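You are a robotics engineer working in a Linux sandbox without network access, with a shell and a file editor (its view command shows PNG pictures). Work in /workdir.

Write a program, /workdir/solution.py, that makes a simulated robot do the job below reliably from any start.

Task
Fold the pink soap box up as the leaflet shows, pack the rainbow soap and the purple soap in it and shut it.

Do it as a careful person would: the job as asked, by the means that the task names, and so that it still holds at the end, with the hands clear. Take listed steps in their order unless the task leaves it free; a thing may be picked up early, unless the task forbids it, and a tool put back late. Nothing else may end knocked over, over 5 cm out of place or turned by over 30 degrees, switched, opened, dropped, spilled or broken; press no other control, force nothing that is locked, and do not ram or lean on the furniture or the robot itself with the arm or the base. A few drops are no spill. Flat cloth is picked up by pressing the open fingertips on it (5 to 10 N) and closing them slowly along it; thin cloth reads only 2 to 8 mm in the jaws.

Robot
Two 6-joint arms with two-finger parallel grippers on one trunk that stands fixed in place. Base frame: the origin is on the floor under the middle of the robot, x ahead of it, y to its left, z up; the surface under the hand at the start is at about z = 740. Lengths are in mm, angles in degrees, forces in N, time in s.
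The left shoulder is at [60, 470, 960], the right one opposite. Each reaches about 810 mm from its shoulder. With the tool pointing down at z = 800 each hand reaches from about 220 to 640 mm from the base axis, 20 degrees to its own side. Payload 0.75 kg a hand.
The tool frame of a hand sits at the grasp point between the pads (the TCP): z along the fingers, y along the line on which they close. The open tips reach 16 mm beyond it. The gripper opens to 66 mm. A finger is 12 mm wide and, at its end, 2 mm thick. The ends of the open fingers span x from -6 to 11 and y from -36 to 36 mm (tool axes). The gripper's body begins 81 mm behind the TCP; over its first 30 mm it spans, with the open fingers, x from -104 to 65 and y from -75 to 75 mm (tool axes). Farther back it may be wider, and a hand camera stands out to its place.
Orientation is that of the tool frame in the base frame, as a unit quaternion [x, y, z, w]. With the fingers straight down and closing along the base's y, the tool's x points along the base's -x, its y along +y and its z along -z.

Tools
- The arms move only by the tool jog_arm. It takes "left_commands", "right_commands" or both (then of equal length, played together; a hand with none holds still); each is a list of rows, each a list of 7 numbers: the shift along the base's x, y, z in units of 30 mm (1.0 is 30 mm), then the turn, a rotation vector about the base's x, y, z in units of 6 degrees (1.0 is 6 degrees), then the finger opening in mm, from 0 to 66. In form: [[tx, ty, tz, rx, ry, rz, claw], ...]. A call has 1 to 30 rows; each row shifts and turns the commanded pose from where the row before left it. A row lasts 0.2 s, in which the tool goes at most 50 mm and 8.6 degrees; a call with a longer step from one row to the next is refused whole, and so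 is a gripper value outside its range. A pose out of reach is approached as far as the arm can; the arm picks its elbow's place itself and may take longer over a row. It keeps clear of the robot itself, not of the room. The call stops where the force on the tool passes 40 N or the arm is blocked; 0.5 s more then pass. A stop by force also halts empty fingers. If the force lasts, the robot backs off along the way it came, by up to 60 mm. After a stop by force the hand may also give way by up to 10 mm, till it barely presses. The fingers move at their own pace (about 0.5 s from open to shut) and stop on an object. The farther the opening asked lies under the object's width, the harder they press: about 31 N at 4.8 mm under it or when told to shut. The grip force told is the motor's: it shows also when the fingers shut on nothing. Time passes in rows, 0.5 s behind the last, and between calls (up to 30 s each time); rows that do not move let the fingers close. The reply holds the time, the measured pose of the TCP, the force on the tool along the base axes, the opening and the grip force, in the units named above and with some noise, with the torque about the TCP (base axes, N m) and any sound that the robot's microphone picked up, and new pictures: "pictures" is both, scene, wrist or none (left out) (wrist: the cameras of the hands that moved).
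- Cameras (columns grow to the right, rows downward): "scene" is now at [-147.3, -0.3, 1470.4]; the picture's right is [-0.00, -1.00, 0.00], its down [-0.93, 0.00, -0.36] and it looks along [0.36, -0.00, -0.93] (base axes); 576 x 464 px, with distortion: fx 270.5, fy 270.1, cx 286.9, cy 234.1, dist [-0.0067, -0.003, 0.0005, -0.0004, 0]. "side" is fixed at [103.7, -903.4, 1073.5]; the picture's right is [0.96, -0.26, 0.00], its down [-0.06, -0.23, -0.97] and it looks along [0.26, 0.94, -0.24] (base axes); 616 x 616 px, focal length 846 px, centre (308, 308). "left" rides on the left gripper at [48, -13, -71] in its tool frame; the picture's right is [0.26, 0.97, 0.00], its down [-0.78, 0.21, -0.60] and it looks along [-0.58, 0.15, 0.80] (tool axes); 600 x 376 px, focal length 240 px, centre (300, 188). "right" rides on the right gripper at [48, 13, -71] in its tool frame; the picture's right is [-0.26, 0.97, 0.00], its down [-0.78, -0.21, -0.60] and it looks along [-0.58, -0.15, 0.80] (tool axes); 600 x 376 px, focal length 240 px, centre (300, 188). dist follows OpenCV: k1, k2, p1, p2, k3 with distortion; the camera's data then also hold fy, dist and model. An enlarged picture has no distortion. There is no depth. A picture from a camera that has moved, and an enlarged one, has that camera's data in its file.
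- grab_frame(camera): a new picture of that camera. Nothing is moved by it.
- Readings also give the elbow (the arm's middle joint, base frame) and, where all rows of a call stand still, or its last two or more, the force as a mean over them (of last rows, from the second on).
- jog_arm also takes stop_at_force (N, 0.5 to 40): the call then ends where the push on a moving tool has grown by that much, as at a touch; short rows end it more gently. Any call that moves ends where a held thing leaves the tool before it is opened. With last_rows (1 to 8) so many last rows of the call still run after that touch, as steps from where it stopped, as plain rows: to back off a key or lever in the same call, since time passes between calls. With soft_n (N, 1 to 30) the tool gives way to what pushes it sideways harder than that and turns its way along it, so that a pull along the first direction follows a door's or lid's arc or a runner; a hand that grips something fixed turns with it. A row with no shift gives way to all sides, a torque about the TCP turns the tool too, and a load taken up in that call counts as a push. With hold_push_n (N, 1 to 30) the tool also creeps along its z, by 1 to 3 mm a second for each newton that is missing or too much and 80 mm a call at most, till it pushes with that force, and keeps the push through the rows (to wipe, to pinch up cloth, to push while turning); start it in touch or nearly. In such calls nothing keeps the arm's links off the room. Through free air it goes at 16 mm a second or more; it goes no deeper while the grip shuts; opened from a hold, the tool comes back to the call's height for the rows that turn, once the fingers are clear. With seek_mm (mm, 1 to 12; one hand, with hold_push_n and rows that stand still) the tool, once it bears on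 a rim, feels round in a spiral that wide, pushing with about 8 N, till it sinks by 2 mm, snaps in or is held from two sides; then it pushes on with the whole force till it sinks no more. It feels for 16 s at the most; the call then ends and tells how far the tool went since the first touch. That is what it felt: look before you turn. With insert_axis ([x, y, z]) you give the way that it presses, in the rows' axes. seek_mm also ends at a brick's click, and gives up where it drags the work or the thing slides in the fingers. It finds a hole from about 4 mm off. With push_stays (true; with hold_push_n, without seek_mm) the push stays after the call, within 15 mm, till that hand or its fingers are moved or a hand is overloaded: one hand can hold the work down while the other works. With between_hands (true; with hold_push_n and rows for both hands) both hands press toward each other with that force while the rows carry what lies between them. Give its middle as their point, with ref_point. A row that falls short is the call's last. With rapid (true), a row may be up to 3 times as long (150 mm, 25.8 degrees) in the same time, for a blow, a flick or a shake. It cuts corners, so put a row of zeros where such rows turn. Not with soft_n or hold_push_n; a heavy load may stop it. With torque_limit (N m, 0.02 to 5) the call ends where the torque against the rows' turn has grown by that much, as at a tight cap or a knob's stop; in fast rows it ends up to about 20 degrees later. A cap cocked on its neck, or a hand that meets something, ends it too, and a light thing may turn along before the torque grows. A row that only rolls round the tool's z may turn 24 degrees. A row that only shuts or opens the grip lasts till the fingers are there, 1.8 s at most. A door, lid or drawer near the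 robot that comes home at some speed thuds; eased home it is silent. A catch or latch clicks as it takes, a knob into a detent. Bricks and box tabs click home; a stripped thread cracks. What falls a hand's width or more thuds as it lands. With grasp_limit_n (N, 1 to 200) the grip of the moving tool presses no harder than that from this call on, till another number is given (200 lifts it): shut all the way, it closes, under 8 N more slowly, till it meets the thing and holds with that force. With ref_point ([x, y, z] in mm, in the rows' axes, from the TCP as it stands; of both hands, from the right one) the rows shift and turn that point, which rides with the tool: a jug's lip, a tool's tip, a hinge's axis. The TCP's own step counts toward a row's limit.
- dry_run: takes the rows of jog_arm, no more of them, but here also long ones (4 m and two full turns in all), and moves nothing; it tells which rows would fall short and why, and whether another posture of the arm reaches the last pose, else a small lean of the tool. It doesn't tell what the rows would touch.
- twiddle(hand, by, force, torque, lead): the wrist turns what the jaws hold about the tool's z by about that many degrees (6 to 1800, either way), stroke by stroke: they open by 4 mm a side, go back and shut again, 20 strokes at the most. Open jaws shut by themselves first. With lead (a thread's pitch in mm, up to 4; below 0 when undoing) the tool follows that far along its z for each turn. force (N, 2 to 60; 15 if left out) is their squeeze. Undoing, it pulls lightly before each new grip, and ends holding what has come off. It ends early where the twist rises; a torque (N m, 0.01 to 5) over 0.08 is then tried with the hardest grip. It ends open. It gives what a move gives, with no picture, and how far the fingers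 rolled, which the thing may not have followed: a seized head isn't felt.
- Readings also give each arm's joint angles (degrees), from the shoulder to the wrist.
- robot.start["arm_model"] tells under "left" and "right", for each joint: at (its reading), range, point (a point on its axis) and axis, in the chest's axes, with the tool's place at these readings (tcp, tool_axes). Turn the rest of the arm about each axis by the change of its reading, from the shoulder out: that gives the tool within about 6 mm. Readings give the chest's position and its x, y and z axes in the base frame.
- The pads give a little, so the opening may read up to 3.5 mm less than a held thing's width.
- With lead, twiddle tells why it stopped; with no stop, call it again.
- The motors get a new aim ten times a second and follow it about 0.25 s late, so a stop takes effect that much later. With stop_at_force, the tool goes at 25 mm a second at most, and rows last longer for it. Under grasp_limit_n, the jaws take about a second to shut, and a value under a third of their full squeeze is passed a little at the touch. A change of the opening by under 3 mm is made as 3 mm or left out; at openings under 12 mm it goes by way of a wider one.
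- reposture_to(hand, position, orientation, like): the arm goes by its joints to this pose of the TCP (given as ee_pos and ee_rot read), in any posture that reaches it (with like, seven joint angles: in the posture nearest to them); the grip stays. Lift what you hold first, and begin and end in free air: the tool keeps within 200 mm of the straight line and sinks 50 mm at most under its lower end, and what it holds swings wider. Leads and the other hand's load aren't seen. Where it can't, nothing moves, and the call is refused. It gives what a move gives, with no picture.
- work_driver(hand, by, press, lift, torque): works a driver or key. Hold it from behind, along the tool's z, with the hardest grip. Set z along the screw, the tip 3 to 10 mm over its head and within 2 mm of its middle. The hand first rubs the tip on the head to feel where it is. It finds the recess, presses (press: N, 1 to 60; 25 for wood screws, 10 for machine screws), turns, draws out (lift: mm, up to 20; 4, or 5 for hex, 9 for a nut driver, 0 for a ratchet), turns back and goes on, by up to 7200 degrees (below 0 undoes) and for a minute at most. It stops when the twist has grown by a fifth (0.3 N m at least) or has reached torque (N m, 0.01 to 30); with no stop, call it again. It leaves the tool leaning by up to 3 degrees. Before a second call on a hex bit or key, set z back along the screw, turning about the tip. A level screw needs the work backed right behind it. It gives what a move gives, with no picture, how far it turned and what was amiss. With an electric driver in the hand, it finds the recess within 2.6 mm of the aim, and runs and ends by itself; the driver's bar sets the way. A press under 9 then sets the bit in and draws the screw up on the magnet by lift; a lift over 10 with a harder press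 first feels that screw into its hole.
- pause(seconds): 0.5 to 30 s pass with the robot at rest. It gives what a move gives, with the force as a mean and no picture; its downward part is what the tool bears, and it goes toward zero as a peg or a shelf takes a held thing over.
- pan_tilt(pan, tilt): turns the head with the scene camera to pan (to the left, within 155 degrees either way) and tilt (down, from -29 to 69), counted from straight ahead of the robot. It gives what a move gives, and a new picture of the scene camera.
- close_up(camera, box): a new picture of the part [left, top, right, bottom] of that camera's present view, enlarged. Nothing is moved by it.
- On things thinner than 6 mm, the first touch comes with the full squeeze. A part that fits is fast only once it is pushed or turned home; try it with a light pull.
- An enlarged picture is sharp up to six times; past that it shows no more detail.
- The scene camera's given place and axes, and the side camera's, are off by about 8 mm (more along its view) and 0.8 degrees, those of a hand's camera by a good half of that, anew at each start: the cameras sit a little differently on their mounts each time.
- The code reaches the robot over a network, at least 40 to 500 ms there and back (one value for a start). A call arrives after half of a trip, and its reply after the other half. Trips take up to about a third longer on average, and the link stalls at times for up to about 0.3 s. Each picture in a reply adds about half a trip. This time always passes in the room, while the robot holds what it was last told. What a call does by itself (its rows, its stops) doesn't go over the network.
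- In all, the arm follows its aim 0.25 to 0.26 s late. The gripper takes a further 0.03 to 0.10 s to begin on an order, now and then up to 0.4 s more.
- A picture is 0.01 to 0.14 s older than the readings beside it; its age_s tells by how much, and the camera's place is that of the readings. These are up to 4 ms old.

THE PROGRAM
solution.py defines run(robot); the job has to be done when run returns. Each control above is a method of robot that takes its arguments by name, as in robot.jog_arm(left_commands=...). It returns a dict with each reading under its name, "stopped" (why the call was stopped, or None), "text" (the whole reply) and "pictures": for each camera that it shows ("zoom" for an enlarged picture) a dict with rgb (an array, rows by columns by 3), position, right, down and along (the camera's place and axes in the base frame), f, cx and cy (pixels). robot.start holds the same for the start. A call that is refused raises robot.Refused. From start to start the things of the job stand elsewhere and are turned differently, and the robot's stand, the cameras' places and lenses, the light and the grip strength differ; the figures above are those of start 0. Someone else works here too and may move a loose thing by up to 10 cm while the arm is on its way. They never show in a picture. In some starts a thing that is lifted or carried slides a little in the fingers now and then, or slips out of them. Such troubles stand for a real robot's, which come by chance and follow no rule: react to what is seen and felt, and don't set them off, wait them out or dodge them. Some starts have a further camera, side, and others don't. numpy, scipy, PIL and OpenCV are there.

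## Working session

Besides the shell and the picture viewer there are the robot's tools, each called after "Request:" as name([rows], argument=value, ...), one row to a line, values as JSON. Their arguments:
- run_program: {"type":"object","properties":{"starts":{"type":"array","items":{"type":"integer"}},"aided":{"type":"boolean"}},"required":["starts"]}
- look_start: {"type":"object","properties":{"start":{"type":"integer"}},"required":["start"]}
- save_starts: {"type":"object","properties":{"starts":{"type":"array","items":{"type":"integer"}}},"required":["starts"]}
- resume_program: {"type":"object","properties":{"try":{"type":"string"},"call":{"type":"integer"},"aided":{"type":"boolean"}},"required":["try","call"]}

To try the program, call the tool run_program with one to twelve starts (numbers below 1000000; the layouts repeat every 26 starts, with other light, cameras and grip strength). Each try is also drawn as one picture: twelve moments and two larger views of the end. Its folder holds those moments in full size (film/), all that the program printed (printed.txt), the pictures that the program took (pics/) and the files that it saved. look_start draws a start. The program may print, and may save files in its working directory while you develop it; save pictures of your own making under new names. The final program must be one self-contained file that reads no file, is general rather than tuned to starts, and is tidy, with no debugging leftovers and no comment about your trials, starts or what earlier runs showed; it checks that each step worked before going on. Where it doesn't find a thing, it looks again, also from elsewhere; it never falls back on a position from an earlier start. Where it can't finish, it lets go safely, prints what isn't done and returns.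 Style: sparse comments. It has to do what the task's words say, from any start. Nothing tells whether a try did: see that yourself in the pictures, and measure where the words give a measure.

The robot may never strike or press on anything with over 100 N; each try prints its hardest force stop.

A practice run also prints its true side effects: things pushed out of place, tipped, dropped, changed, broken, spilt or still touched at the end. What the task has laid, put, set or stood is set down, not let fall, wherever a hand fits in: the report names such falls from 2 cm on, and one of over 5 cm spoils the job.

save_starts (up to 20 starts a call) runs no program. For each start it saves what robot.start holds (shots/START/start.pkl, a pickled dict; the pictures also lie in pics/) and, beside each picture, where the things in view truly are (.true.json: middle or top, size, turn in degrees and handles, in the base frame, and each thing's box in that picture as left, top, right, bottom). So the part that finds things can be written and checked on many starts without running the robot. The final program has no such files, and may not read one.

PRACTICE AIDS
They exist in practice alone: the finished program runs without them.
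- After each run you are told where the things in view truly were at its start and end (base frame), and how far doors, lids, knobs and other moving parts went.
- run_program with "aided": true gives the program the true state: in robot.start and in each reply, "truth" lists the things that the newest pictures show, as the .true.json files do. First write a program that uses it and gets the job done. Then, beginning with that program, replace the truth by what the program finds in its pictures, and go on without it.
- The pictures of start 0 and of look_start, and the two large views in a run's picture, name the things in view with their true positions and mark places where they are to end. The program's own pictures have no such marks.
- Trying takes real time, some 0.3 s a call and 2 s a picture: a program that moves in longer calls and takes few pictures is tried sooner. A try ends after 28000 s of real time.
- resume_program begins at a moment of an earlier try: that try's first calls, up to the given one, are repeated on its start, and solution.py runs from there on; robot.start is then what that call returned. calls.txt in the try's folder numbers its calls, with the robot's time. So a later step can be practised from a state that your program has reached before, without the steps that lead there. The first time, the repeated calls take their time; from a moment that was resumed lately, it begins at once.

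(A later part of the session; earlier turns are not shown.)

```bash
cd /workdir && cat src/b_card.py src/e_plan.py
```

```text
# The blank in its own frame: x along the box, y toward the lid, origin under the middle of the floor.
CARD = 2.9
SOAP = vec(64, 50, 24)


def mirrored(*half):
    return list(half) + [(-x, y) for x, y in half[::-1]]


class Panel:
    def __init__(self, parent, crease, outward, corners):
        self.parent, self.crease, self.out = parent, vec(*crease, CARD / 2), vec(*outward, 0)
        self.axis = cross(self.out, UP)
        corners = np.c_[corners, np.zeros(len(corners))]
        self.length = ((corners - self.crease) @ self.out).max()
        rim, edges = [], []
        for a, b in zip(corners, np.roll(corners, -1, 0)):
            length, along = np.linalg.norm(b - a), unit(b - a)
            normal = cross(along, UP) * np.sign(cross(along, UP) @ (a - corners.mean(0)))
            rim += list(np.linspace(a, b, int(length / 8) + 2)[:-1])
            edges += [(a + t * along, along, normal) for t in np.arange(2, length - 2, 3) if length > 8]
        self.rim, self.edges = np.array(rim), np.array(edges)


def cut_blank():
    panels = {
        "floor": Panel(None, (0, 0), (0, 1), mirrored((86.5, 51.5), (86.5, -51.5))),
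        "front wall": Panel("floor", (0, -51.5), (0, -1), mirrored((87, -51.5), (87, -88))),
        "wall top": Panel("front wall", (0, -88), (0, -1), mirrored((84, -88), (84, -94.5))),
        "inner wall": Panel("wall top", (0, -94.5), (0, -1), mirrored(
            (83.5, -94.5), (81.1, -127.8), (65.1, -127.8), (63.3, -130.4), (31.9, -130.4), (30.2, -127.8))),
        "back wall": Panel("floor", (0, 51.5), (0, 1), mirrored((86.5, 87.6), (86.5, 51.5))),
        "lid": Panel("back wall", (0, 87.6), (0, 1), mirrored((82.5, 180.5), (82.5, 87.6))),
        "lid flap": Panel("lid", (0, 180.5), (0, 1), mirrored((65.8, 208.1), (77.3, 180.5)))}
    for hand, s in (("left", -1), ("right", 1)):
        panels[f"{hand} side"] = Panel("floor", (86.5 * s, 0), (s, 0), vec(s, 1) * [
            (86.5, 48.2), (122.7, 48.2), (122.7, -48.2), (86.5, -48.2)])
        panels[f"{hand} lid wing"] = Panel("lid", (82.3 * s, 140), (s, 0), vec(s, 1) * [
            (82.3, 173.5), (110.4, 163.1), (110.4, 124.6), (103.2, 110.4), (95.3, 100), (82.3, 93.6)])
        for end, t in (("front", -1), ("back", 1)):
            panels[f"{hand} {end} ear"] = Panel(f"{hand} side", (105 * s, 48.2 * t), (0, t), vec(s, t) * [
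                (90.1, 48.2), (90.1, 92.6), (111, 92.6), (120.9, 73), (120.9, 48.2)])
    return panels


PANELS = cut_blank()


def hangs_on(name, crease):
    return name is not None and (name == crease or hangs_on(PANELS[name].parent, crease))


def panel_frames(pose, angles):
    """For each panel, the pose that takes its place in the flat blank to where it is now."""
    frames = {"floor": pose}
    for name, panel in PANELS.items():
        if panel.parent:
            frames[name] = frames[panel.parent] * ORIGIN.swung(panel.crease, panel.axis, angles.get(name, 0))
    return frames


def card_points(angles):
    return np.concatenate([frame(PANELS[name].rim) for name, frame in panel_frames(ORIGIN, angles).items()])


class Crease:
    """Where to put one finger's end to fold a panel up from a flat one. Places are (outward, up) from the crease."""

    def __init__(self, box, name, roll, opening, along=0, lean=12, length=None):
        panel = PANELS[name]
        self.out, self.lean, self.opening = box.R @ panel.out, lean, opening
        self.origin = box((panel.crease + along * np.abs(panel.axis)) * (1, 1, 0))
        self.length = length or panel.length
        self.R = aim(heading_of(-self.out), lean, roll)
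        self.finger = vec(0, np.sign(self.R[:, 1] @ self.out) * opening / 2, 0)

    def vector(self, u, z):
        return u * self.out + z * UP

    def leaning(self, lean):
        return turn(cross(UP, self.out), lean - self.lean) @ self.R

    def pose(self, u, z, lean=None):
        return placed(self.origin + self.vector(u, z), self.R if lean is None else self.leaning(lean), self.finger)

    def straddle(self, outer, inner):
        """The hand's pose and opening that put its two finger ends at two places."""
        du, dz = np.subtract(outer, inner)
        middle = self.origin + self.vector(*np.add(outer, inner) / 2)
        return Pose(middle, self.leaning(heading_of((du, -dz)))), float(np.hypot(du, dz))

    def place(self, arm):
        d = arm.pose(self.finger) - self.origin
        return vec(d @ self.out, d[2])

    def touching(self, angle, z):
        """How far out the finger's end is, at height z, when the finger bears on the panel's outside."""
        half, s, c = CARD / 2, sind(angle), cosd(angle)
        below_edge = half + self.length * s - half * c - z
        on_edge = self.length * c + half * s - below_edge * np.tan(np.radians(self.lean + 4.5))
        return max(on_edge, ((z - half) * c + half) / s)


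NO_FORCE = np.zeros(3)
HOLD_FORCE = -26 * UP
HOLDS = [aim(*angles) for angles in product(range(0, 360, 30), (12, 24, 35), (180, 90, -90, 0))]
# Corners of the blank that a closed hand can push into: place and direction.
NOTCHES = {"lid left": (-100, 97.5, -20), "lid right": (100, 97.5, 200), "front left": (-89, -98, 45), "front right": (89, -98, 135)}


def excess(value, good, worst):
    return np.maximum((value - good) / (worst - good), 0) ** 2


def holding(spot, R):
    return Pose(vec(*spot, CARD + 5 * abs(R[2, 0])), R)


class Part:
    """A piece of work. Each way of doing it is a list of (pose, opening, force) in the box's frame."""

    def __init__(self, ways, spot=None, by_helper=False):
        self.ways, self.spot, self.by_helper = ways, spot, by_helper


class Stage:
    """Parts that are done with the box in one place, the helper holding it down at their spots."""

    def __init__(self, name, parts, result, perform, workers=("left", "right")):
        self.name, self.parts, self.result, self.perform, self.workers = name, parts, result, perform, workers
        self.crowding = self.costs = None


class Cage:
    """Two closed hands stand in notches of the flat blank and push it between them."""

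    def __init__(self, arms, notches, leans):
        self.arms, self.notches = arms, [NOTCHES[name] for name in notches]
        self.turns = aim(-80, leans[0], -90), aim(62, leans[1], 90)
        self.label = notches, leans  #DEV

    def places(self, gap, z):
        return [vec(x - gap * cosd(heading), y - gap * sind(heading), z) for x, y, heading in self.notches]


class Grip:
    """One hand has a side wall by its faces."""

    def __init__(self, arm, name, angle, flip, lean):
        panel = PANELS[name]
        pose = Pose(panel.crease + (panel.length - 15) * panel.out, np.c_[flip * panel.axis, flip * UP, -panel.out])
        self.arm, self.pose = arm, panel_frames(ORIGIN, {name: angle})[name] * pose * Pose((0, 0, 0), turn((0, 1, 0), lean))
        self.label = arm.name, name, flip, lean  #DEV


class Planner:
    """Finds where on the table a stage is easy for both arms, and how to slide the box there.

    Boxes are rows of x, y, yaw. Each term of a cost is 1 at its limit.
    """

    AXES = np.arange(260, 501, 20), np.arange(-100, 381, 20), np.arange(-180, 180, 10)
    REGRIP, PER_MM = 0.12, 0.0003

    def __init__(self, rig):
        self.rig = rig
        self.grid = np.array(list(product(*self.AXES)), float)

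    @staticmethod
    def world(boxes, points):
        return np.c_[boxes[:, :2], np.full(len(boxes), TABLE)][:, None] + points @ yawed(-boxes[:, 2])

    def effort(self, arm, p, R, opening, force, limit):
        q, moment = arm.postures(p, R)
        out = p - arm.points[1]
        radius = np.hypot(out[:, 0], out[:, 1])
        moment += (radius * force[..., 2] - out[:, 2] * (force * out)[:, :2].sum(1) / radius) / 1000
        pushes = np.abs(force[..., :2]).max(initial=0) > 5
        terms = np.array([excess(q[:, 1], 52, 67), excess(q[:, 2], 60, 24), excess(np.abs(q[:, 3]), 100, 150),
                          excess(q[:, 4], 40, 15), excess(q[:, 4], 108, 120), excess(np.abs(q[:, 5]), 135, 163),
                          excess(moment, 9.5, 13), excess(radius, *((390, 310) if pushes else (330, 230))),
                          excess(p[:, 0], Room.TABLE_EDGE + 20, Room.TABLE_EDGE) * (p[:, 2] < TABLE + 10)])
        cost = np.where(terms.max(0) <= limit, terms.sum(0), np.inf)
        alive = np.isfinite(cost)
        gap = self.rig.room.clearance(p[alive, None] + hand_points(opening, 999) @ R[alive].swapaxes(1, 2)).min(1)
        cost[alive] += np.where(excess(gap, 25, 7) <= limit, excess(gap, 25, 7), np.inf)
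        return cost, q[:, 5]

    def hardest(self, arm, boxes, keys, limit):
        """The cost of the worst pose of a way, whose roll must not pass the wrist's stop."""
        cost, roll = np.zeros(len(boxes)), np.full(len(boxes), np.nan)
        for pose, opening, force in keys:
            alive = np.isfinite(cost)
            R = yawed(boxes[alive, 2])
            own, now = self.effort(arm, self.world(boxes[alive], pose.p[None])[:, 0], R @ pose.R, round(opening), R @ force, limit)
            cost[alive] = np.where(np.abs(now - roll[alive]) > 150, np.inf, np.maximum(cost[alive], own))
            roll[alive] = now
        return cost

    def room_for(self, boxes, angles, limit):
        gap = self.rig.room.clearance(self.world(boxes, card_points(angles)[::3])).min(1)
        overhang = Room.TABLE_EDGE - self.world(boxes, PANELS["floor"].rim[::4])[..., 0].min(1)
        terms = np.array([excess(gap, 35, 8), excess(overhang, 0, 60)])
        return np.where(terms.max(0) <= limit, terms.sum(0), np.inf) / 2

    @staticmethod
    def crowding(part, states):
        """For each way and each hold, how near the holding hand comes to the working one and to raised card."""
        if part.spot is None:
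            return np.zeros((len(part.ways), len(HOLDS)))
        card = np.concatenate([card_points(angles) for angles in states])
        hands = np.array([holding(part.spot, R)(hand_points(0)) for R in HOLDS])
        gap = lambda points: cKDTree(points).query(hands, distance_upper_bound=30)[0].min(1).clip(0, 30)
        cost = np.array([excess(gap(np.concatenate([pose(hand_points(round(opening))) for pose, opening, _ in keys])), 26, 13)
                         for keys in part.ways.values()]) + excess(gap(card[card[:, 2] > 8]), 14, 7)
        return np.where(cost <= 1, cost / 2, np.inf)

    def assess(self, stage, boxes, angles, limit=1.0):
        """The stage's cost for each box, and for the first box the worker, the hold and the way of each part."""
        states = angles, {**angles, **stage.result}
        if stage.crowding is None:
            stage.crowding = [self.crowding(part, states) for part in stage.parts]
        base = np.max([self.room_for(boxes, state, limit) for state in states], 0)
        best, choice = np.full(len(boxes), np.inf), None
        spots = {part.spot for part in stage.parts if part.spot}
        holds = [h for h in range(len(HOLDS)) if all(np.isfinite(c[:, h]).any() for c in stage.crowding)] if spots else [0]
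        wrist = lambda pose: pose((0, 0, -215))
        for worker in (arm for arm in self.rig.arms if arm.name in stage.workers):
            helper, cells, tables = self.rig.other(worker), np.flatnonzero(np.isfinite(base)), []
            for part in stage.parts:
                tables.append(np.array([self.hardest(helper if part.by_helper else worker, boxes[cells], keys, limit)
                                        for keys in part.ways.values()]))
                alive = np.isfinite(tables[-1]).any(0)
                cells, tables = cells[alive], [table[:, alive] for table in tables]
            outward = worker.sign * yawed(boxes[cells, 2])[:, 1]
            for h in holds if len(cells) else []:
                held = [(holding(spot, HOLDS[h]), 0, HOLD_FORCE) for spot in spots]
                total, ways = base[cells] + 0.6 * self.hardest(helper, boxes[cells], held, limit), []
                for part, table, crowding in zip(stage.parts, tables, stage.crowding):
                    table = table + crowding[:, h, None]
                    if part.spot:
                        apart = [np.array([wrist(key[0]) - wrist(holding(part.spot, HOLDS[h])) for key in keys]) @ outward.T
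                                 for keys in part.ways.values()]
                        table = table + excess(np.array([way.min(0) for way in apart]), 130, 60)
                    total = total + table.min(0) / len(stage.parts) ** 0.5
                    ways.append(list(part.ways)[table[:, 0].argmin()])
                if cells[0] == 0 and total[0] < best[0]:
                    choice = worker, HOLDS[h], ways
                best[cells] = np.minimum(best[cells], total)
        return best, choice

    def handles(self, angles):
        walls = [name for name in ("left side", "right side") if angles.get(name, 0) > 60]
        if walls:
            return [Grip(arm, name, angles[name], flip, lean)
                    for arm, name, flip, lean in product(self.rig.arms, walls, (1, -1), (-25, 0, 25))]
        pairs = ("lid left", "lid right"), ("front left", "lid right"), ("front right", "lid left")
        return [Cage(self.rig.arms, pair[::order], leans) for pair, order, leans in product(pairs, (1, -1), ((8, 22), (8, 34)))]

    def handling(self, handle, boxes, limit):
        if isinstance(handle, Grip):
            return self.hardest(handle.arm, boxes, [(handle.pose, 26, NO_FORCE), (handle.pose.shifted(0, 0, 45), 26, NO_FORCE)], limit)
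        tips = self.world(boxes, np.array(handle.places(12, 0)))
        cost = excess(tips[:, 0, 1] - tips[:, 1, 1], 110, 50)
        cost[cost > limit] = np.inf
        for k, (arm, R) in enumerate(zip(handle.arms, handle.turns)):
            cost += self.effort(arm, tips[:, k], np.tile(R, (len(boxes), 1, 1)), 0, NO_FORCE, limit)[0]
        return cost

    @staticmethod
    def apart(a, b):
        d = a - b
        return np.sqrt(d[..., 0] ** 2 + d[..., 1] ** 2 + (2 * wrap(d[..., 2])) ** 2)

    def ways_from(self, here, angles):
        """Shortest paths through a layer of the grid for each handle; the last layer is the box let go."""
        handles, count = self.handles(angles), len(self.grid)
        room = self.room_for(self.grid, angles, 1.0)
        free, ids = np.flatnonzero(np.isfinite(room)), np.arange(count).reshape(*map(len, self.AXES))
        steps = np.concatenate([np.c_[ids.ravel(), np.roll(ids, shift, (0, 1, 2)).ravel()]
                                for shift in product((-1, 0, 1), repeat=3) if any(shift)])
        lengths = self.apart(self.grid[steps[:, 0]], self.grid[steps[:, 1]])
        steps, lengths = steps[lengths < 40], lengths[lengths < 40]
        first = self.apart(self.grid, here)
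        let_go, source, edges = len(handles) * count, (len(handles) + 1) * count, []
        for k, handle in enumerate(handles):
            cost = np.full(count, np.inf)
            cost[free] = room[free] + self.handling(handle, self.grid[free], 1.0)
            cells = np.flatnonzero(np.isfinite(cost))
            weight = self.PER_MM * lengths * (1 + 2 * cost[steps].sum(1))
            usable, near = np.isfinite(weight), cells[first[cells] < 45]
            grip = self.REGRIP + self.handling(handle, here[None], 1.3)[0] / 4 + 3 * self.PER_MM * first[near]
            edges += [np.c_[steps[usable] + k * count, weight[usable]],
                      np.c_[cells + let_go, cells + k * count, self.REGRIP + cost[cells] / 4],
                      np.c_[cells + k * count, cells + let_go, 1e-6 + cost[cells] / 8],
                      np.c_[np.full(len(near), source), near + k * count, grip][np.isfinite(grip)]]
        start, end, weight = np.concatenate(edges).T
        graph = sparse.csr_matrix((weight, (start.astype(int), end.astype(int))), (source + 1,) * 2)
        distance, previous = dijkstra(graph, indices=source, return_predecessors=True)

        def first_leg(cell):
            nodes = [let_go + cell]
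            while previous[nodes[-1]] != source:
                nodes.append(previous[nodes[-1]])
            nodes = np.array(nodes[::-1])
            path = np.r_[[here], self.grid[nodes[:np.argmax(nodes >= let_go)] % count]]
            path[:, 2] = here[2] + np.r_[0, np.cumsum(wrap(np.diff(path[:, 2])))]
            for _ in range(2):
                path[1:-1] = (path[:-2] + 2 * path[1:-1] + path[2:]) / 4
            return handles[nodes[0] // count], [flat_pose(*row) for row in path]

        return distance[let_go:source], first_leg

    def plan(self, stages, box, angles, patience):
        """The stage to do next, with either how to do it here or the next slide of the box."""
        here = vec(*box.p[:2], box.yaw)
        cost, choice, stage = min(((cost[0], choice, stage) for stage in stages
                                   for cost, choice in [self.assess(stage, here[None], angles, 1.3)]), key=lambda x: x[0])
        if cost > patience + self.REGRIP:
            distance, first_leg = self.ways_from(here, angles)
            for other in stages:
                if other.costs is None:
                    other.costs = self.assess(other, self.grid, angles)[0]
            there = min(stages, key=lambda other: (other.costs + distance).min())
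            cell = np.argmin(there.costs + distance)
            LOG("plan", there.name, "here", cost, "there", self.grid[cell], there.costs[cell], distance[cell], "best", there.costs.min())  #DEV
            if there.costs[cell] + distance[cell] + patience < cost:
                return there, None, first_leg(cell)
        if choice is None:
            raise Failed(f"there is no place within reach for the {stage.name}")
        LOG("do", stage.name, here, cost, choice[0].name, [k for k in product(range(0, 360, 30), (12, 24, 35), (180, 90, -90, 0)) if np.allclose(aim(*k), choice[1])], choice[2])  #DEV
        return stage, choice, None
```

```bash
cd /workdir && cat src/f_job.py
```

```text
ROLLS = (90, -90)
SOAP_PLACES = {"rainbow soap": -35, "purple soap": 35}
SOAP_GRIPS = list(product((0, 14, 27), (0, 180)))
# Front wall: way of one finger that curls it over (outward, up, lean), then of both fingers that take it between them.
CURL = [(46, 35, 12), (34, 42, 14), (20, 48, 17), (6, 53, 20), (-7, 55, 20), (-17, 52, 18), (-22, 47, 15), (-22, 42, 12)]
ROLL_IN = [((60, 62), (32, 80)), ((57, 36), (29, 56)), ((42, 36), (14, 56)), ((28, 33), (0, 55)), ((16, 29), (-12, 51)),
           ((7, 24), (-21, 44)), ((5, 22), (-23, 37)), ((3, 20), (-23, 30)), ((2, 17), (-21, 23)), ((2, 12), (-20, 16)),
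           ((2, 9), (-19, 11))]
# Lid flap: outer finger, inner finger, force.
LEVER = [(38, 3, -18, 28, 0, 0), (14, 3, -42, 28, -3, 0), (14, 7, -42, 18, -8, -1), (15, 12, -40, 8, -8, -5),
         (13, 14, -38, 3, -8, -14), (6, 18, -38, 3, -6, -18)]
# Lid: back wall's angle, lid's angle, how far below its edge the fingers bear, their lean.
LIFT_LID = [(4, 5, 10, 36), (14, 10, 12, 38), (30, 14, 15, 38), (50, 16, 22, 40), (70, 16, 28, 40), (88, 18, 32, 40), (88, 28, 34, 40)]
TIP_LID = [(88, 28, 34, 40), (88, 45, 36, 42), (86, 60, 38, 45), (84, 73, 40, 45)]
SINK_LID = [(84, 73, 40, 45), (84, 78, 40, 45), (85, 82, 40, 45), (86, 85, 40, 45)]


def ear_grip(name, angle, flip, rise=0):
    panel = PANELS[name]
    up, out = PANELS[panel.parent].out, panel.out
    axes = turn(cross(out, up), 15) @ np.c_[-flip * out, flip * cross(up, out), -up]
    return panel_frames(ORIGIN, {name: angle, panel.parent: 83})[name] * Pose(panel.crease + 33 * out + (2.5 + rise) * up, axes)


def soap_grip(lean, roll):
    return Pose((0, 0, -12), aim(0, lean, roll))


def soap_place(x, yaw):
    return Pose((x, 3, CARD + SOAP[2]), turn(UP, yaw))


def behind_lid(box):
    return Crease(box, "back wall", 180, 0, lean=36)


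def on_lid(box, wall, lid, below, lean):
    """Where the hand bears on the lid from behind, and the direction into the lid."""
    crease, both = behind_lid(box), wall + lid
    along, outside = vec(cosd(both), sind(both)), vec(sind(both), -cosd(both))
    edge = vec(0, CARD / 2) + 36.1 * vec(cosd(wall), sind(wall)) + 94 * along + CARD / 2 * outside
    across, flank = vec(cosd(lean), -sind(lean)), vec(sind(lean - 22), cosd(lean - 22))
    end = edge - below * flank + 5 * across if flank @ outside < 0 else edge - below * along + 5 * across * np.sign(across @ outside)
    return crease.pose(*end, lean), crease.vector(*-outside)


ON_SOAPS = Pose((0, -8, CARD + SOAP[2] + 2.5), aim(90, 32, 180))


def at_front(y, z, lean, roll):
    return Pose((0, y, z), aim(90, lean, roll))


class Job:
    def __init__(self, robot):
        self.robot, self.rig = robot, Rig(robot)
        self.planner = Planner(self.rig)
        self.box, self.angles, self.soaps, self.packed = flat_pose(350, 100, 0), {}, {}, set()
        self.scene_error, self.held_at, self.done = np.zeros(3), None, []

    # Looking

    def survey(self):
        view = self.rig.overview()
        view.pose.p -= self.scene_error
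        rough = find_box(view, self.angles, self.box.p[:2])
        box = fit_box(view, rough, self.angles, vec(10, 10, 1, 0.1, 0.1, 5), reaches=(8, 5, 3))[0]
        self.box = flat_pose(*box.p[:2], box.yaw)
        for name in SOAP_PLACES:
            self.soaps[name] = find_soap(view, name, Pose((400, -50, TABLE + 27)), 450) or self.soaps.get(name)
        loose = [soap for name, soap in self.soaps.items() if soap and name not in self.packed]
        self.rig.room = Room(view, self.box, self.angles, loose)
        TRUTH("survey", None, self.box)  #DEV

    def prepare(self):
        self.scene_error = np.zeros(3)
        self.survey()
        before = self.box
        calibrated = calibrate(self.rig, before)
        self.scene_error = before.p - calibrated.p
        self.survey()
        if np.abs(calibrated.to(self.box) * (1, 1, 1, 0, 0, 100)).max() > 6:
            raise Failed("the blank moved while it was measured")
        self.box = calibrated

    def locate(self, arm, **expected):
        """Corrects the box's pose by the hand's camera, and measures the creases that are named with a guess."""
        view, spread = self.rig.look(arm), vec(15, 15, 1.5, 0.4, 0.4, 5)
        angles = {**self.angles, **expected}
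        box = self.box
        for name in expected:
            angles[name] = likeliest_angle(view, box, angles, name, range(0, 131, 5))
        box, fitted, count, _ = fit_box(view, box, angles, spread, expected)
        card = view.card[silhouette(view, box, fitted)]
        agreement = (card > 0).sum() / max(1, (card != 0).sum())
        LOG("locate", arm.name, count, agreement, self.box.to(box)[:3], {n: (angles[n], fitted[n]) for n in expected}); TRUTH("", None, box); KEEP(view, box, fitted)  #DEV
        if count < 20 or agreement < 0.7:
            raise Failed("the box isn't where it was expected")
        self.box = flat_pose(*box.p[:2], box.yaw)
        self.angles.update({name: max(0, fitted[name]) for name in expected})

    # Holding and moving the box

    def hold(self, arm, spot, R):
        if self.held_at == spot:
            return
        pose = self.box * holding(spot, R)
        if self.held_at:
            self.let_go(arm, 20)
            self.rig.move(arm, pose.shifted(0, 0, 15), speed=15, free=True)
        else:
            self.rig.travel(arm, pose.shifted(0, 0, 70), pose.shifted(0, 0, 15), claw=0)
        self.held_at = spot
        self.rig.send({arm: arm.rows([pose], 4) + arm.stay(4, load=HOLD_FORCE)})

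    def let_go(self, arm, rise=70):
        pose, self.held_at = arm.target, None
        self.rig.send({arm: arm.stay(3, load=NO_FORCE) + arm.rows([pose.shifted(0, 0, 8), pose.shifted(0, 0, rise)], 20)})

    def set_to(self, arm, hover, opening, spot, hold):
        """Brings the worker over its work and the helper down on the box."""
        self.rig.travel(arm, self.box * hover, claw=opening)
        if self.held_at != spot:
            self.locate(arm)
            self.hold(self.rig.other(arm), spot, hold)
        self.locate(arm)

    def push_between(self, cage, path):
        rig = self.rig
        at = lambda box, gap, z: [[Pose(box(place), R)] for place, R in zip(cage.places(gap, z), cage.turns)]
        for arm, (pose,) in zip(rig.arms, at(self.box, 20, 65)):
            rig.travel(arm, pose, claw=30)
        starts = []
        for k, arm in enumerate(rig.arms):
            self.locate(arm)
            starts.append(self.box)
        each = lambda gap, z: [at(box, gap, z)[k] for k, box in enumerate(starts)]
        if np.linalg.norm(self.box.p - path[0].p) > 25:
            return
        rig.move_both(*each(14, 8), speed=12, claw=0, free=True)
        rig.move_both(*each(12, 0), speed=3, load=-5 * UP)
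        rig.move_both(*each(1.5, 0), speed=4)
        steps = [at(box, 1.5, 0) for box in path[1:]]
        rig.move_both(*[[step[k][0] for step in steps] for k in (0, 1)], speed=10)
        self.box = path[-1]
        rig.move_both(*at(self.box, 10, 0), speed=5)
        rig.move_both(*at(self.box, 20, 65), speed=15, claw=30, load=NO_FORCE)
        self.locate(rig.left)

    def carry(self, grip, path):
        rig, arm = self.rig, grip.arm
        rig.park(rig.other(arm))
        above = grip.pose.shifted(0, 0, 30) * Pose((0, 0, -35))
        rig.travel(arm, self.box * above, claw=30)
        self.locate(arm)
        if np.linalg.norm(self.box.p - path[0].p) > 25:
            return
        start = self.box * grip.pose
        rig.send({arm: arm.rows([start * Pose((0, 0, -24))], 15) + arm.rows([start], 6) + arm.stay(4, claw=0)})
        LOG("carry", arm.width)  #DEV
        if arm.width < 0.9:
            raise Failed("the hand missed the wall")
        rig.move(arm, *[box * grip.pose for box in path[1:]], speed=12)
        self.box = path[-1]
        rig.send({arm: arm.stay(2, claw=30) + arm.rows([self.box * grip.pose * Pose((0, 0, -24)), self.box * above], 15)})
        self.locate(arm)

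    # Folding

    def pry(self, arm, crease, push, radius, angle):
        """Lifts a flat panel by friction on its cut edge and keeps it up until the crease has taken a set."""
        rig, holder, length, low = self.rig, self.rig.other(arm), crease.length, 2 * sind(crease.lean)
        height = radius * sind(angle)
        rig.move(arm, crease.pose(length + 5, 9), speed=12, claw=crease.opening, free=True)
        rig.move(arm, crease.pose(length + 3.5, low), speed=3, load=-4 * UP)
        rows = arm.rows([crease.pose(length, low)], 1.5, load=crease.vector(-4, -4))
        rows += arm.stay(4, load=crease.vector(-push, -3))
        rig.send({arm: rows, holder: holder.stay(len(rows), load=HOLD_FORCE + crease.vector(0.5 * push, 0))})
        LOG("pressed", crease.place(arm) - (length, 0)); TRUTH("", arm.name)  #DEV
        for z in np.arange(0.25, 1.8, 0.15) * height:
            a = np.degrees(np.arcsin(min(z, crease.place(arm)[1] + 5, height) / radius))
            force = crease.vector(-push * cosd(a) - 3 * sind(a), 3 * cosd(a) - push * sind(a))
            rig.move(arm, crease.pose(length - radius * (1 - cosd(a)), low + z), load=force)
            if crease.place(arm)[1] > 0.92 * height:
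                break
        self.robot.pause(seconds=2)
        LOG("pried", crease.place(arm) - (length, 0), height); TRUTH("", arm.name)  #DEV
        rows = arm.rows([crease.pose(length + 2, 0.6 * height)], 3, load=NO_FORCE)
        rig.send({arm: rows + arm.rows([crease.pose(length + 9, 8)], 6), holder: holder.stay(3, load=HOLD_FORCE)})

    def overfold(self, arm, crease, angle, seconds):
        """Gets under a panel that stands a little open, and folds it far over for a while."""
        rig, length, radius = self.rig, crease.length, 0.67 * crease.length
        rig.move(arm, crease.pose(length + 8, 8), speed=12, claw=crease.opening)
        rig.move(arm, crease.pose(length + 4, 0), speed=6, load=-2 * UP)
        rows = []
        for a in np.r_[12:90:7, 90:angle:8, angle]:
            z = np.clip(length * sind(a) - 5 - 0.1 * a, 0, radius) if a < 90 else CARD / 2 * (1 - cosd(a)) + radius * sind(a)
            load = 4 * crease.vector(-sind(max(a, 90)), cosd(max(a, 90)))
            rows += arm.rows([crease.pose(crease.touching(a, z), z)], 6, load=load)
        rig.send({arm: rows})
        self.robot.pause(seconds=seconds)
        LOG("over", crease.place(arm) - (crease.touching(a, z), z)); TRUTH("", arm.name)  #DEV
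        rig.move(arm, crease.pose(-0.3 * length, length), crease.pose(0, length + 20), crease.pose(-15, length + 35),
                 speed=10, load=NO_FORCE)

    def fold_part(self, name, opening, spot):
        ways = {}
        for roll in ROLLS:
            wide, crease = Crease(ORIGIN, name, roll, 40), Crease(ORIGIN, name, roll, opening)
            length = crease.length
            ways[roll] = [(wide.pose(length + 12, 60), 40, NO_FORCE), (wide.pose(length + 5, 0), 40, wide.vector(-15, 0)),
                          (wide.pose(length - 6, 20), 40, wide.vector(-15, -3)), (crease.pose(0, 22), opening, crease.vector(-10, 0)),
                          (crease.pose(-0.6 * length, 12), opening, NO_FORCE), (crease.pose(-15, length + 35), opening, NO_FORCE)]
        return Part(ways, spot)

    def fold_up(self, arm, name, roll, opening, spot, hold, angle, seconds, enough):
        for _ in range(3):
            if self.angles.get(name, 0) >= enough:
                return
            length = PANELS[name].length
            self.set_to(arm, Crease(ORIGIN, name, roll, 40).pose(length + 12, 60), 40, spot, hold)
            if self.angles.get(name, 0) < 20:
                self.pry(arm, Crease(self.box, name, roll, 40), 16, length, 35 if length > 30 else 45)
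            self.overfold(arm, Crease(self.box, name, roll, opening), angle, seconds)
            self.locate(arm, **{name: 0.58 * angle})
        if self.angles[name] < enough:
            raise Failed(f"the {name} doesn't stay up")

    def fold_ear(self, arm, name, flip):
        """Takes the ear by its faces and turns it about its crease, which also keeps the side upright."""
        rig = self.rig
        at = lambda angle, rise=0: self.box * ear_grip(name, angle, flip, rise)
        rig.travel(arm, at(0, 50), claw=26)
        self.locate(arm)
        rig.send({arm: arm.rows([at(0, 25)], 15) + arm.rows([at(0)], 6) + arm.stay(4, claw=0)})
        LOG("ear", arm.width)  #DEV
        if arm.width < 0.9:
            raise Failed(f"the hand missed the {name}")
        rig.move(arm, *[at(angle) for angle in np.linspace(0, 146, 12)[1:]], speed=9)
        LOG("turned", arm.width); TRUTH("", arm.name)  #DEV
        if arm.width < 0.9:
            raise Slipped(f"the {name} slipped from the fingers")
        self.robot.pause(seconds=7)
        rows = arm.rows([at(angle) for angle in np.linspace(146, 90, 5)[1:]], 9) + arm.stay(2, claw=20)
        rig.send({arm: rows + arm.rows([at(90, 50)], 12)})
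        self.angles[name] = 86

    def side_stage(self, hand):
        name, ears = f"{hand} side", [f"{hand} {end} ear" for end in ("front", "back")]
        spot = tuple(-28 * PANELS[name].out[:2])
        twists = [Part({flip: [(ear_grip(ear, angle, flip, rise), 26, NO_FORCE)
                               for angle, rise in ((0, 50), (0, 0), (35, 0), (70, 0), (110, 0), (146, 0), (90, 50))]
                        for flip in (1, -1)}, spot) for ear in ears]

        def perform(arm, hold, ways):
            self.fold_up(arm, name, ways[0], 40, spot, hold, 137, 7, 68)
            self.hold(self.rig.other(arm), spot, hold)
            for ear, flip in zip(ears, ways[1:]):
                if self.angles.get(ear, 0) < 75:
                    self.fold_ear(arm, ear, flip)

        return Stage(name, [self.fold_part(name, 40, spot), *twists], {name: 79, **dict.fromkeys(ears, 86)}, perform)

    def wing_stage(self, hand):
        name = f"{hand} lid wing"
        spot = -38 * PANELS[name].out[0], 135

        def perform(arm, hold, ways):
            self.fold_up(arm, name, ways[0], 22, spot, hold, 166, 4, 87)

        return Stage(name, [self.fold_part(name, 22, spot)], {name: 96}, perform)

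    def front_stage(self):
        front = lambda box, roll: Crease(box, "front wall", roll, 30, length=76.3)
        curls, rolls, spots = {}, {}, ((0, 40), (0, 68))
        for roll in ROLLS:
            crease = front(ORIGIN, roll)
            curls[roll] = [(crease.pose(70, 70), 30, NO_FORCE), (crease.pose(85, 0), 30, crease.vector(-10, 0)),
                           *[(crease.pose(*place), 30, crease.vector(-6, 0)) for place in CURL[::2] + CURL[-1:]]]
            rolls[roll] = [(*crease.straddle(*places), crease.vector(-6, 0)) for places in ROLL_IN[::2]]
        result = {"front wall": 90, "wall top": 80, "inner wall": 99, "left side": 88.5, "right side": 88.5}

        def perform(arm, hold, ways):
            self.set_to(arm, curls[ways[0]][0][0], 30, spots[0], hold)
            self.curl(arm, front(self.box, ways[0]))
            self.hold(self.rig.other(arm), spots[1], hold)
< truncated lines 290-294 >
...eturn Stage("front wall", [Part(curls, spots[0]), Part(rolls, spots[1])], result, perform)

    def curl(self, arm, crease):
        """Raises the front wall and bends its two further creases over."""
        rig = self.rig
        self.pry(arm, crease, 10, 48, 42)
        rig.move(arm, crease.pose(82, 6), crease.pose(79, 0), speed=6, load=-2 * UP)
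        rows = []
        for a in (4, 8, 12, 18, 24, 30):
            z = max(76 * sind(a) - 5 - 0.2 * a, 0)
            rows += arm.rows([crease.pose(crease.touching(a, z) - 1.5 - a / 30, z)], 5, load=crease.vector(-3, 1))
        rig.send({arm: rows})
        TRUTH("raised", arm.name)  #DEV
        for place in CURL:
            rig.servo(arm, crease.pose(*place), tolerance=3, tries=2)
        self.robot.pause(seconds=3)
        LOG("curled", crease.place(arm)); TRUTH("", arm.name)  #DEV
        rig.move(arm, crease.pose(-20, 52, 20), crease.pose(-5, 75, 20), crease.pose(40, 85, 20), speed=10, load=NO_FORCE)
        self.angles.update({"front wall": 46, "wall top": 37, "inner wall": 9})
        self.locate(arm, **{"front wall": 46})

    def roll_in(self, arm, crease):
        """Takes the curled wall between the fingers, draws it down into the box and squeezes till the tabs click."""
        rig = self.rig
        pose, opening = crease.straddle(*ROLL_IN[0])
        rig.travel(arm, pose, claw=opening)
        for places in ROLL_IN[1:]:
            pose, opening = crease.straddle(*places)
            rig.servo(arm, pose, 12, opening, 2, 3)
            LOG(places, crease.out @ (arm.pose.p - pose.p), arm.pose.p[2] - pose.p[2], arm.width - opening, rig.servoed); TRUTH("", arm.name)  #DEV
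        clicks = 0
        for middle, lean in ((-7, 0), (-6, 7), (-5, 14), (-4, 7), *[(-3.5, 0), (-3.5, 10)] * 3, (-3.5, 0)):
            pose = Pose(crease.origin + crease.vector(middle, 9.5), crease.leaning(lean))
            with suppress(Slipped):
                clicks += rig.send({arm: arm.rows([pose], 3, claw=0, load=NO_FORCE) + arm.stay(2)})["text"].count("click")
            LOG("rock", middle, lean, arm.width, clicks); TRUTH("", arm.name)  #DEV
            if clicks >= 2:
                break
        rig.send({arm: arm.stay(3, claw=30) + arm.rows([pose.shifted(0, 0, 70)], 15)})
        if clicks < 2:
            raise Failed("the tabs didn't click")

    def flap_stage(self):
        lid = lambda box, roll: Crease(box, "back wall", roll, 40, length=156.6)
        flap = lambda box, roll: Crease(box, "lid flap", roll, 40)
        ways, spot = {}, (0, 15)
        for roll in ROLLS:
            crease = lid(ORIGIN, roll)
            ways[roll] = [(crease.pose(168, 70), 40, NO_FORCE), (crease.pose(165, 0), 40, crease.vector(-9, 0)),
                          (crease.pose(112, 96), 40, crease.vector(-8, -5)),
                          *[(*flap(ORIGIN, roll).straddle(step[:2], step[2:4]), crease.vector(*step[4:])) for step in LEVER[1::2]]]

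        def perform(arm, hold, rolls):
            self.set_to(arm, ways[rolls[0]][0][0], 40, spot, hold)
            reach = 4.0
            for _ in range(4):
                if self.angles.get("lid flap", 0) < 25:
                    self.pry(arm, lid(self.box, rolls[0]), 9, 125, 50)
                self.lever_flap(arm, flap(self.box, rolls[0]), reach)
                self.angles.update({"back wall": 1, "lid": 1})
                self.locate(arm, **{"lid flap": 58})
                if self.angles["lid flap"] > 54:
                    return
                reach -= min(5, (60 - self.angles["lid flap"]) / 2)
            raise Failed("the lid flap doesn't stay up")

        return Stage("lid flap", [Part(ways, spot)], {"lid flap": 60}, perform)

    def lever_flap(self, arm, crease, reach):
        """One finger presses the lid down while the other bends the flap up behind it."""
        rig, again = self.rig, self.angles.get("lid flap", 0) >= 25
        steps = np.array([(26, 45, -36, 45, 0, 0), (24, 14, -38, 10, 0, 0), *LEVER[-2:]] if again else LEVER, float)
        steps = np.r_[steps, [(reach, 20, -38, 3, -4, -18)]]
        pose, opening = crease.straddle(steps[0, :2], steps[0, 2:4])
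        rig.move(arm, pose, speed=8, claw=opening)
        for a, b in zip(steps, steps[1:]):
            rows = []
            for step in np.linspace(a, b, int(np.abs(a - b)[:4].max() / 4) + 2)[1:]:
                pose, opening = crease.straddle(step[:2], step[2:4])
                rows += arm.rows([pose], 10, claw=opening, load=crease.vector(*step[4:]))
            with suppress(Slipped):
                rig.send({arm: rows})
            LOG("lever", b[:4], crease.out @ (arm.pose.p - pose.p), arm.pose.p[2] - pose.p[2], arm.width - opening); TRUTH("", arm.name)  #DEV
        self.robot.pause(seconds=4)
        rig.move(arm, arm.target.shifted(0, 0, 15), crease.pose(0, 70), speed=10, claw=40, load=NO_FORCE)

    # Packing and shutting

    def choose_grip(self, name):
        """The easiest arm and grip for a soap, with the hand's poses for taking and for laying it."""
        def effort(arm, pose):
            return self.planner.effort(arm, pose.p[None] + 40 * UP, pose.R[None], 66, NO_FORCE, 1.3)[0][0]

        options = []
        for arm, (lean, roll), half_turn, yaw in product(self.rig.arms, SOAP_GRIPS, (0, 180), (90, -90)):
            grip = Pose((0, 0, 0), turn(UP, half_turn)) * soap_grip(lean, roll)
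            place = soap_place(SOAP_PLACES[name], yaw) * soap_grip(lean, roll)
            take, lay = self.soaps[name] * grip, self.box * place
            turning = np.linalg.norm(take.to(lay)[3:]) / 30
            options.append((effort(arm, take) + effort(arm, lay) + turning + lean / 500, arm, grip, place))
        cost, *choice = min(options, key=lambda option: option[0])
        if not np.isfinite(cost):
            raise Failed(f"the {name} is out of reach")
        return choice

    def pack(self, name):
        rig = self.rig
        if self.soaps[name] is None:
            raise Failed(f"the {name} isn't seen")
        arm, grip, place = self.choose_grip(name)
        rig.park(rig.other(arm))
        for _ in range(3):
            rig.travel(arm, self.soaps[name] * grip.shifted(0, 0, 15) * Pose((0, 0, -60)), claw=66)
            before, found = self.soaps[name], find_soap(rig.look(arm), name, self.soaps[name], 110)
            if found is None:
                raise Failed(f"the {name} isn't where it was seen")
            if abs(wrap(found.yaw - before.yaw)) > 90:
                found = found * Pose((0, 0, 0), turn(UP, 180))
            self.soaps[name] = found
            if np.linalg.norm(found.p - before.p) < 20:
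                break
        SOAPLOG(name, found)  #DEV
        take = self.soaps[name] * grip
        rig.move(arm, take.shifted(0, 0, 25), speed=15, free=True)
        rig.send({arm: arm.rows([take], 5) + arm.stay(4, claw=0)})
        LOG("soap grip", arm.width)  #DEV
        if not 45 < arm.width < 54:
            raise Failed(f"the hand missed the {name}")
        rig.move(arm, take.shifted(0, 0, 42), speed=15)
        rig.move(arm, *arm.route((self.box * place).shifted(0, 0, 48), np.zeros(3)), speed=25)
        in_hand = find_soap(rig.look(arm), name, arm.pose * grip.inv(), 20)
        if in_hand is None or arm.width < 45:
            raise Slipped(f"the {name} slipped")
        LOG("in hand", (arm.pose * grip.inv()).to(in_hand)[:3]); SOAPLOG(name, in_hand)  #DEV
        lay = (self.box * place).shifted((arm.pose * grip.inv()).p - in_hand.p)
        rig.move(arm, lay.shifted(0, 0, 40), lay.shifted(0, 0, 8), speed=8)
        rig.move(arm, lay, speed=4, load=-3 * UP)
        rig.send({arm: arm.stay(2, claw=57, load=NO_FORCE) + arm.rows([lay.shifted(0, 0, 25), lay.shifted(0, 0, 25) * Pose((0, 0, -50))], 10)})
        found = find_soap(rig.look(arm), name, lay * grip.inv(), 30)
        self.soaps[name] = found or self.soaps[name]
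        SOAPLOG(name, found)  #DEV
        corners = found and (self.box.inv() * found)(list(product((-32, 32), (-25, 25), [0])))
        if found is None or np.abs(corners[:, 0]).max() > 73 or np.abs(corners[:, 1] - 3).max() > 45:
            raise Failed(f"the {name} doesn't lie right in the box")
        self.packed.add(name)

    def push_lid(self, arm, box, steps, force, forward=0):
        rows = []
        for a, b in zip(steps, steps[1:]):
            for step in np.linspace(a, b, 4)[1:]:
                pose, inward = on_lid(box, *step)
                rows += arm.rows([pose], 6, load=force * inward - box.R[:, 1] * (3 if b[0] < 35 else forward))
        self.rig.send({arm: rows})
        LOG("lid", steps[-1], box.R.T @ (arm.pose.p - pose.p)); TRUTH("", arm.name)  #DEV

    def shut(self, front, roll):
        """One hand pushes the lid over from behind; the other holds the box and tucks the flap in."""
        rig, back = self.rig, self.rig.other(front)
        rig.travel(back, behind_lid(self.box).pose(165, 70), claw=40)
        rig.travel(front, self.box * ON_SOAPS.shifted(0, 0, 60), claw=60)
        self.locate(front)
        box, rearward = self.box, self.box.R[:, 1]
        at = lambda y, z, lean: box * at_front(y, z, lean, roll)
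        rig.move(front, box * ON_SOAPS.shifted(0, 0, 15), free=True)
        rig.send({front: front.rows([box * ON_SOAPS], 4) + front.stay(4, load=-18 * UP)})
        self.locate(back)
        lid, crease = self.box, behind_lid(self.box)
        rig.move(back, crease.pose(158, 14), free=True)
        rig.move(back, crease.pose(145, 5), crease.pose(131, 5), speed=4, load=crease.vector(-1, 0))
        self.push_lid(back, lid, LIFT_LID, 3)
        rig.send({front: front.stay(3, load=NO_FORCE) + front.rows([front.target.shifted(0, 0, 8), Pose(box((0, -60, 55)), front.target.R)], 8)})
        rig.move(front, at(-72, 50, 28), at(-68, 25, 28), speed=10, claw=0, free=True)
        rig.move(front, at(-55, 25, 28), speed=4)
        self.push_lid(back, lid, TIP_LID, 6)
        CHECK("stop", self)  #DEV
        rig.move(front, at(-62, 28, 26), at(-62, 44, 22), speed=5)
        for y, z, push, down in ((-54, 44, 2, 0), (-49, 41, 7, 3), (-44, 39, 10, 4), (-41, 38, 10, 4)):
            rows = front.rows([at(y, z, 22)], 3, load=push * rearward - down * UP)
            rig.send({front: rows, back: back.stay(len(rows), load=-(2 + 0.5 * push) * rearward - (6 + 0.3 * push) * UP)})
            LOG("tuck", box.inv()(front.pose.p)); TRUTH("", front.name)  #DEV
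        self.push_lid(back, lid, SINK_LID, 14, 3)
        rows = front.rows([at(-48, 44, 24), at(-62, 50, 26), at(-64, 25, 28), at(-55, 25, 28)], 5, load=NO_FORCE)
        rig.send({front: rows, back: back.stay(3, load=-12 * UP)})
        self.push_lid(back, lid, [SINK_LID[-1], (89, 91, 40, 45)], 12)
        self.robot.pause(seconds=5)
        rig.move(front, at(-90, 40, 28), at(-110, 90, 28))
        rig.move(back, back.target.shifted(0, 0, 10), back.target.shifted(0, 0, 80), speed=8, load=NO_FORCE)
        self.angles.update({"back wall": 88, "lid": 93, "lid flap": 85})
        self.robot.pause(seconds=5)
        TRUTH("shut", back.name)  #DEV

    def packing_stage(self):
        places = {(lean, roll, yaw): [(soap_place(x, yaw) * soap_grip(lean, roll), 57, NO_FORCE) for x in SOAP_PLACES.values()]
                  for (lean, roll), yaw in product(SOAP_GRIPS, (90, -90))}
        tucks = {roll: [(ON_SOAPS.shifted(0, 0, 60), 60, NO_FORCE), (ON_SOAPS, 60, -18 * UP), (at_front(-70, 25, 28, roll), 0, NO_FORCE),
                        (at_front(-41, 38, 22, roll), 0, vec(0, 10, -4))] for roll in ROLLS}
        pushes = [(behind_lid(ORIGIN).pose(*place), 40, NO_FORCE) for place in ((165, 70), (145, 5))]
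        pushes += [(pose, 40, 8 * inward) for step in LIFT_LID[::2] + SINK_LID[::3] for pose, inward in [on_lid(ORIGIN, *step)]]
        nearer = "right" if sum(soap.p[1] - self.box.p[1] for soap in self.soaps.values() if soap) <= 0 else "left"

        def perform(arm, _, ways):
            for name in sorted(set(SOAP_PLACES) - self.packed):
                self.rig.travel(arm, self.box * ON_SOAPS.shifted(0, 0, 60), claw=66)
                self.locate(arm)
                self.pack(name)
            CHECK("packed", self)  #DEV
            self.shut(arm, ways[1])

        return Stage("soaps and lid", [Part(places), Part(tucks), Part({0: pushes}, by_helper=True)], {}, perform, [nearer])

    # The whole

    def withdraw(self):
        """Lets go of whatever is held or pressed, and rises clear."""
        for arm in sorted(self.rig.arms, key=lambda arm: arm.load[2] < -10):
            arm.restart(arm.q)
            pose, opening = arm.pose, min(66, arm.width + 12) if arm.width > 0.9 else 0
            with suppress(Failed, self.robot.Refused):
                rows = arm.stay(3, claw=opening)
                if pose.p[2] < TABLE + 90:
                    rows += arm.rows([pose * Pose((0, 0, -15)), (pose * Pose((0, 0, -40))).shifted(0, 0, 40)], 10)
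                self.rig.send({arm: rows})
        self.held_at = None

    def persist(self, action):
        for tries_left in range(3, -1, -1):
            try:
                if tries_left < 3:
                    self.survey()
                return action()
            except (Failed, self.robot.Refused) as trouble:
                LOG("TROUBLE", str(trouble)[:200]); TRUTH("", "left"); GIVE_UP()  #DEV
                self.withdraw()
                if not tries_left:
                    raise Failed(str(trouble)) from None

    def advance(self, stages):
        """Slides the box to where one of the stages is easy, and does that one."""
        for slides in range(8):
            stage, choice, slide = self.planner.plan(stages, self.box, self.angles, 0.05 * slides)
            if choice:
                worker = choice[0]
                helper = self.rig.other(worker)
                self.rig.park(helper)
                stage.perform(*choice)
                self.rig.park(worker)
                if self.held_at:
                    self.let_go(helper)
                return stage
            LOG("slide", slide[0].label, [(*b.p[:2], b.yaw) for b in slide[1][::len(slide[1]) - 1]], len(slide[1]))  #DEV
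            (self.carry if isinstance(slide[0], Grip) else self.push_between)(*slide)
        raise Failed(f"the box can't be brought into place for the {stage.name}")

    def work(self):
        if not self.done:
            self.persist(self.prepare)
            self.done.append("measuring")
            CHECK("ready", self)  #DEV
        hands = "left", "right"
        for group in (lambda: map(self.side_stage, hands), lambda: [self.front_stage()], lambda: map(self.wing_stage, hands),
                      lambda: [self.flap_stage()], lambda: [self.packing_stage()]):
            while stages := [stage for stage in group() if stage.name not in self.done]:
                self.done.append(self.persist(lambda: self.advance(stages)).name)
                CHECK(self.done[-1].replace(" ", "_"), self)  #DEV
        for arm in self.rig.arms:
            self.rig.park(arm)
```

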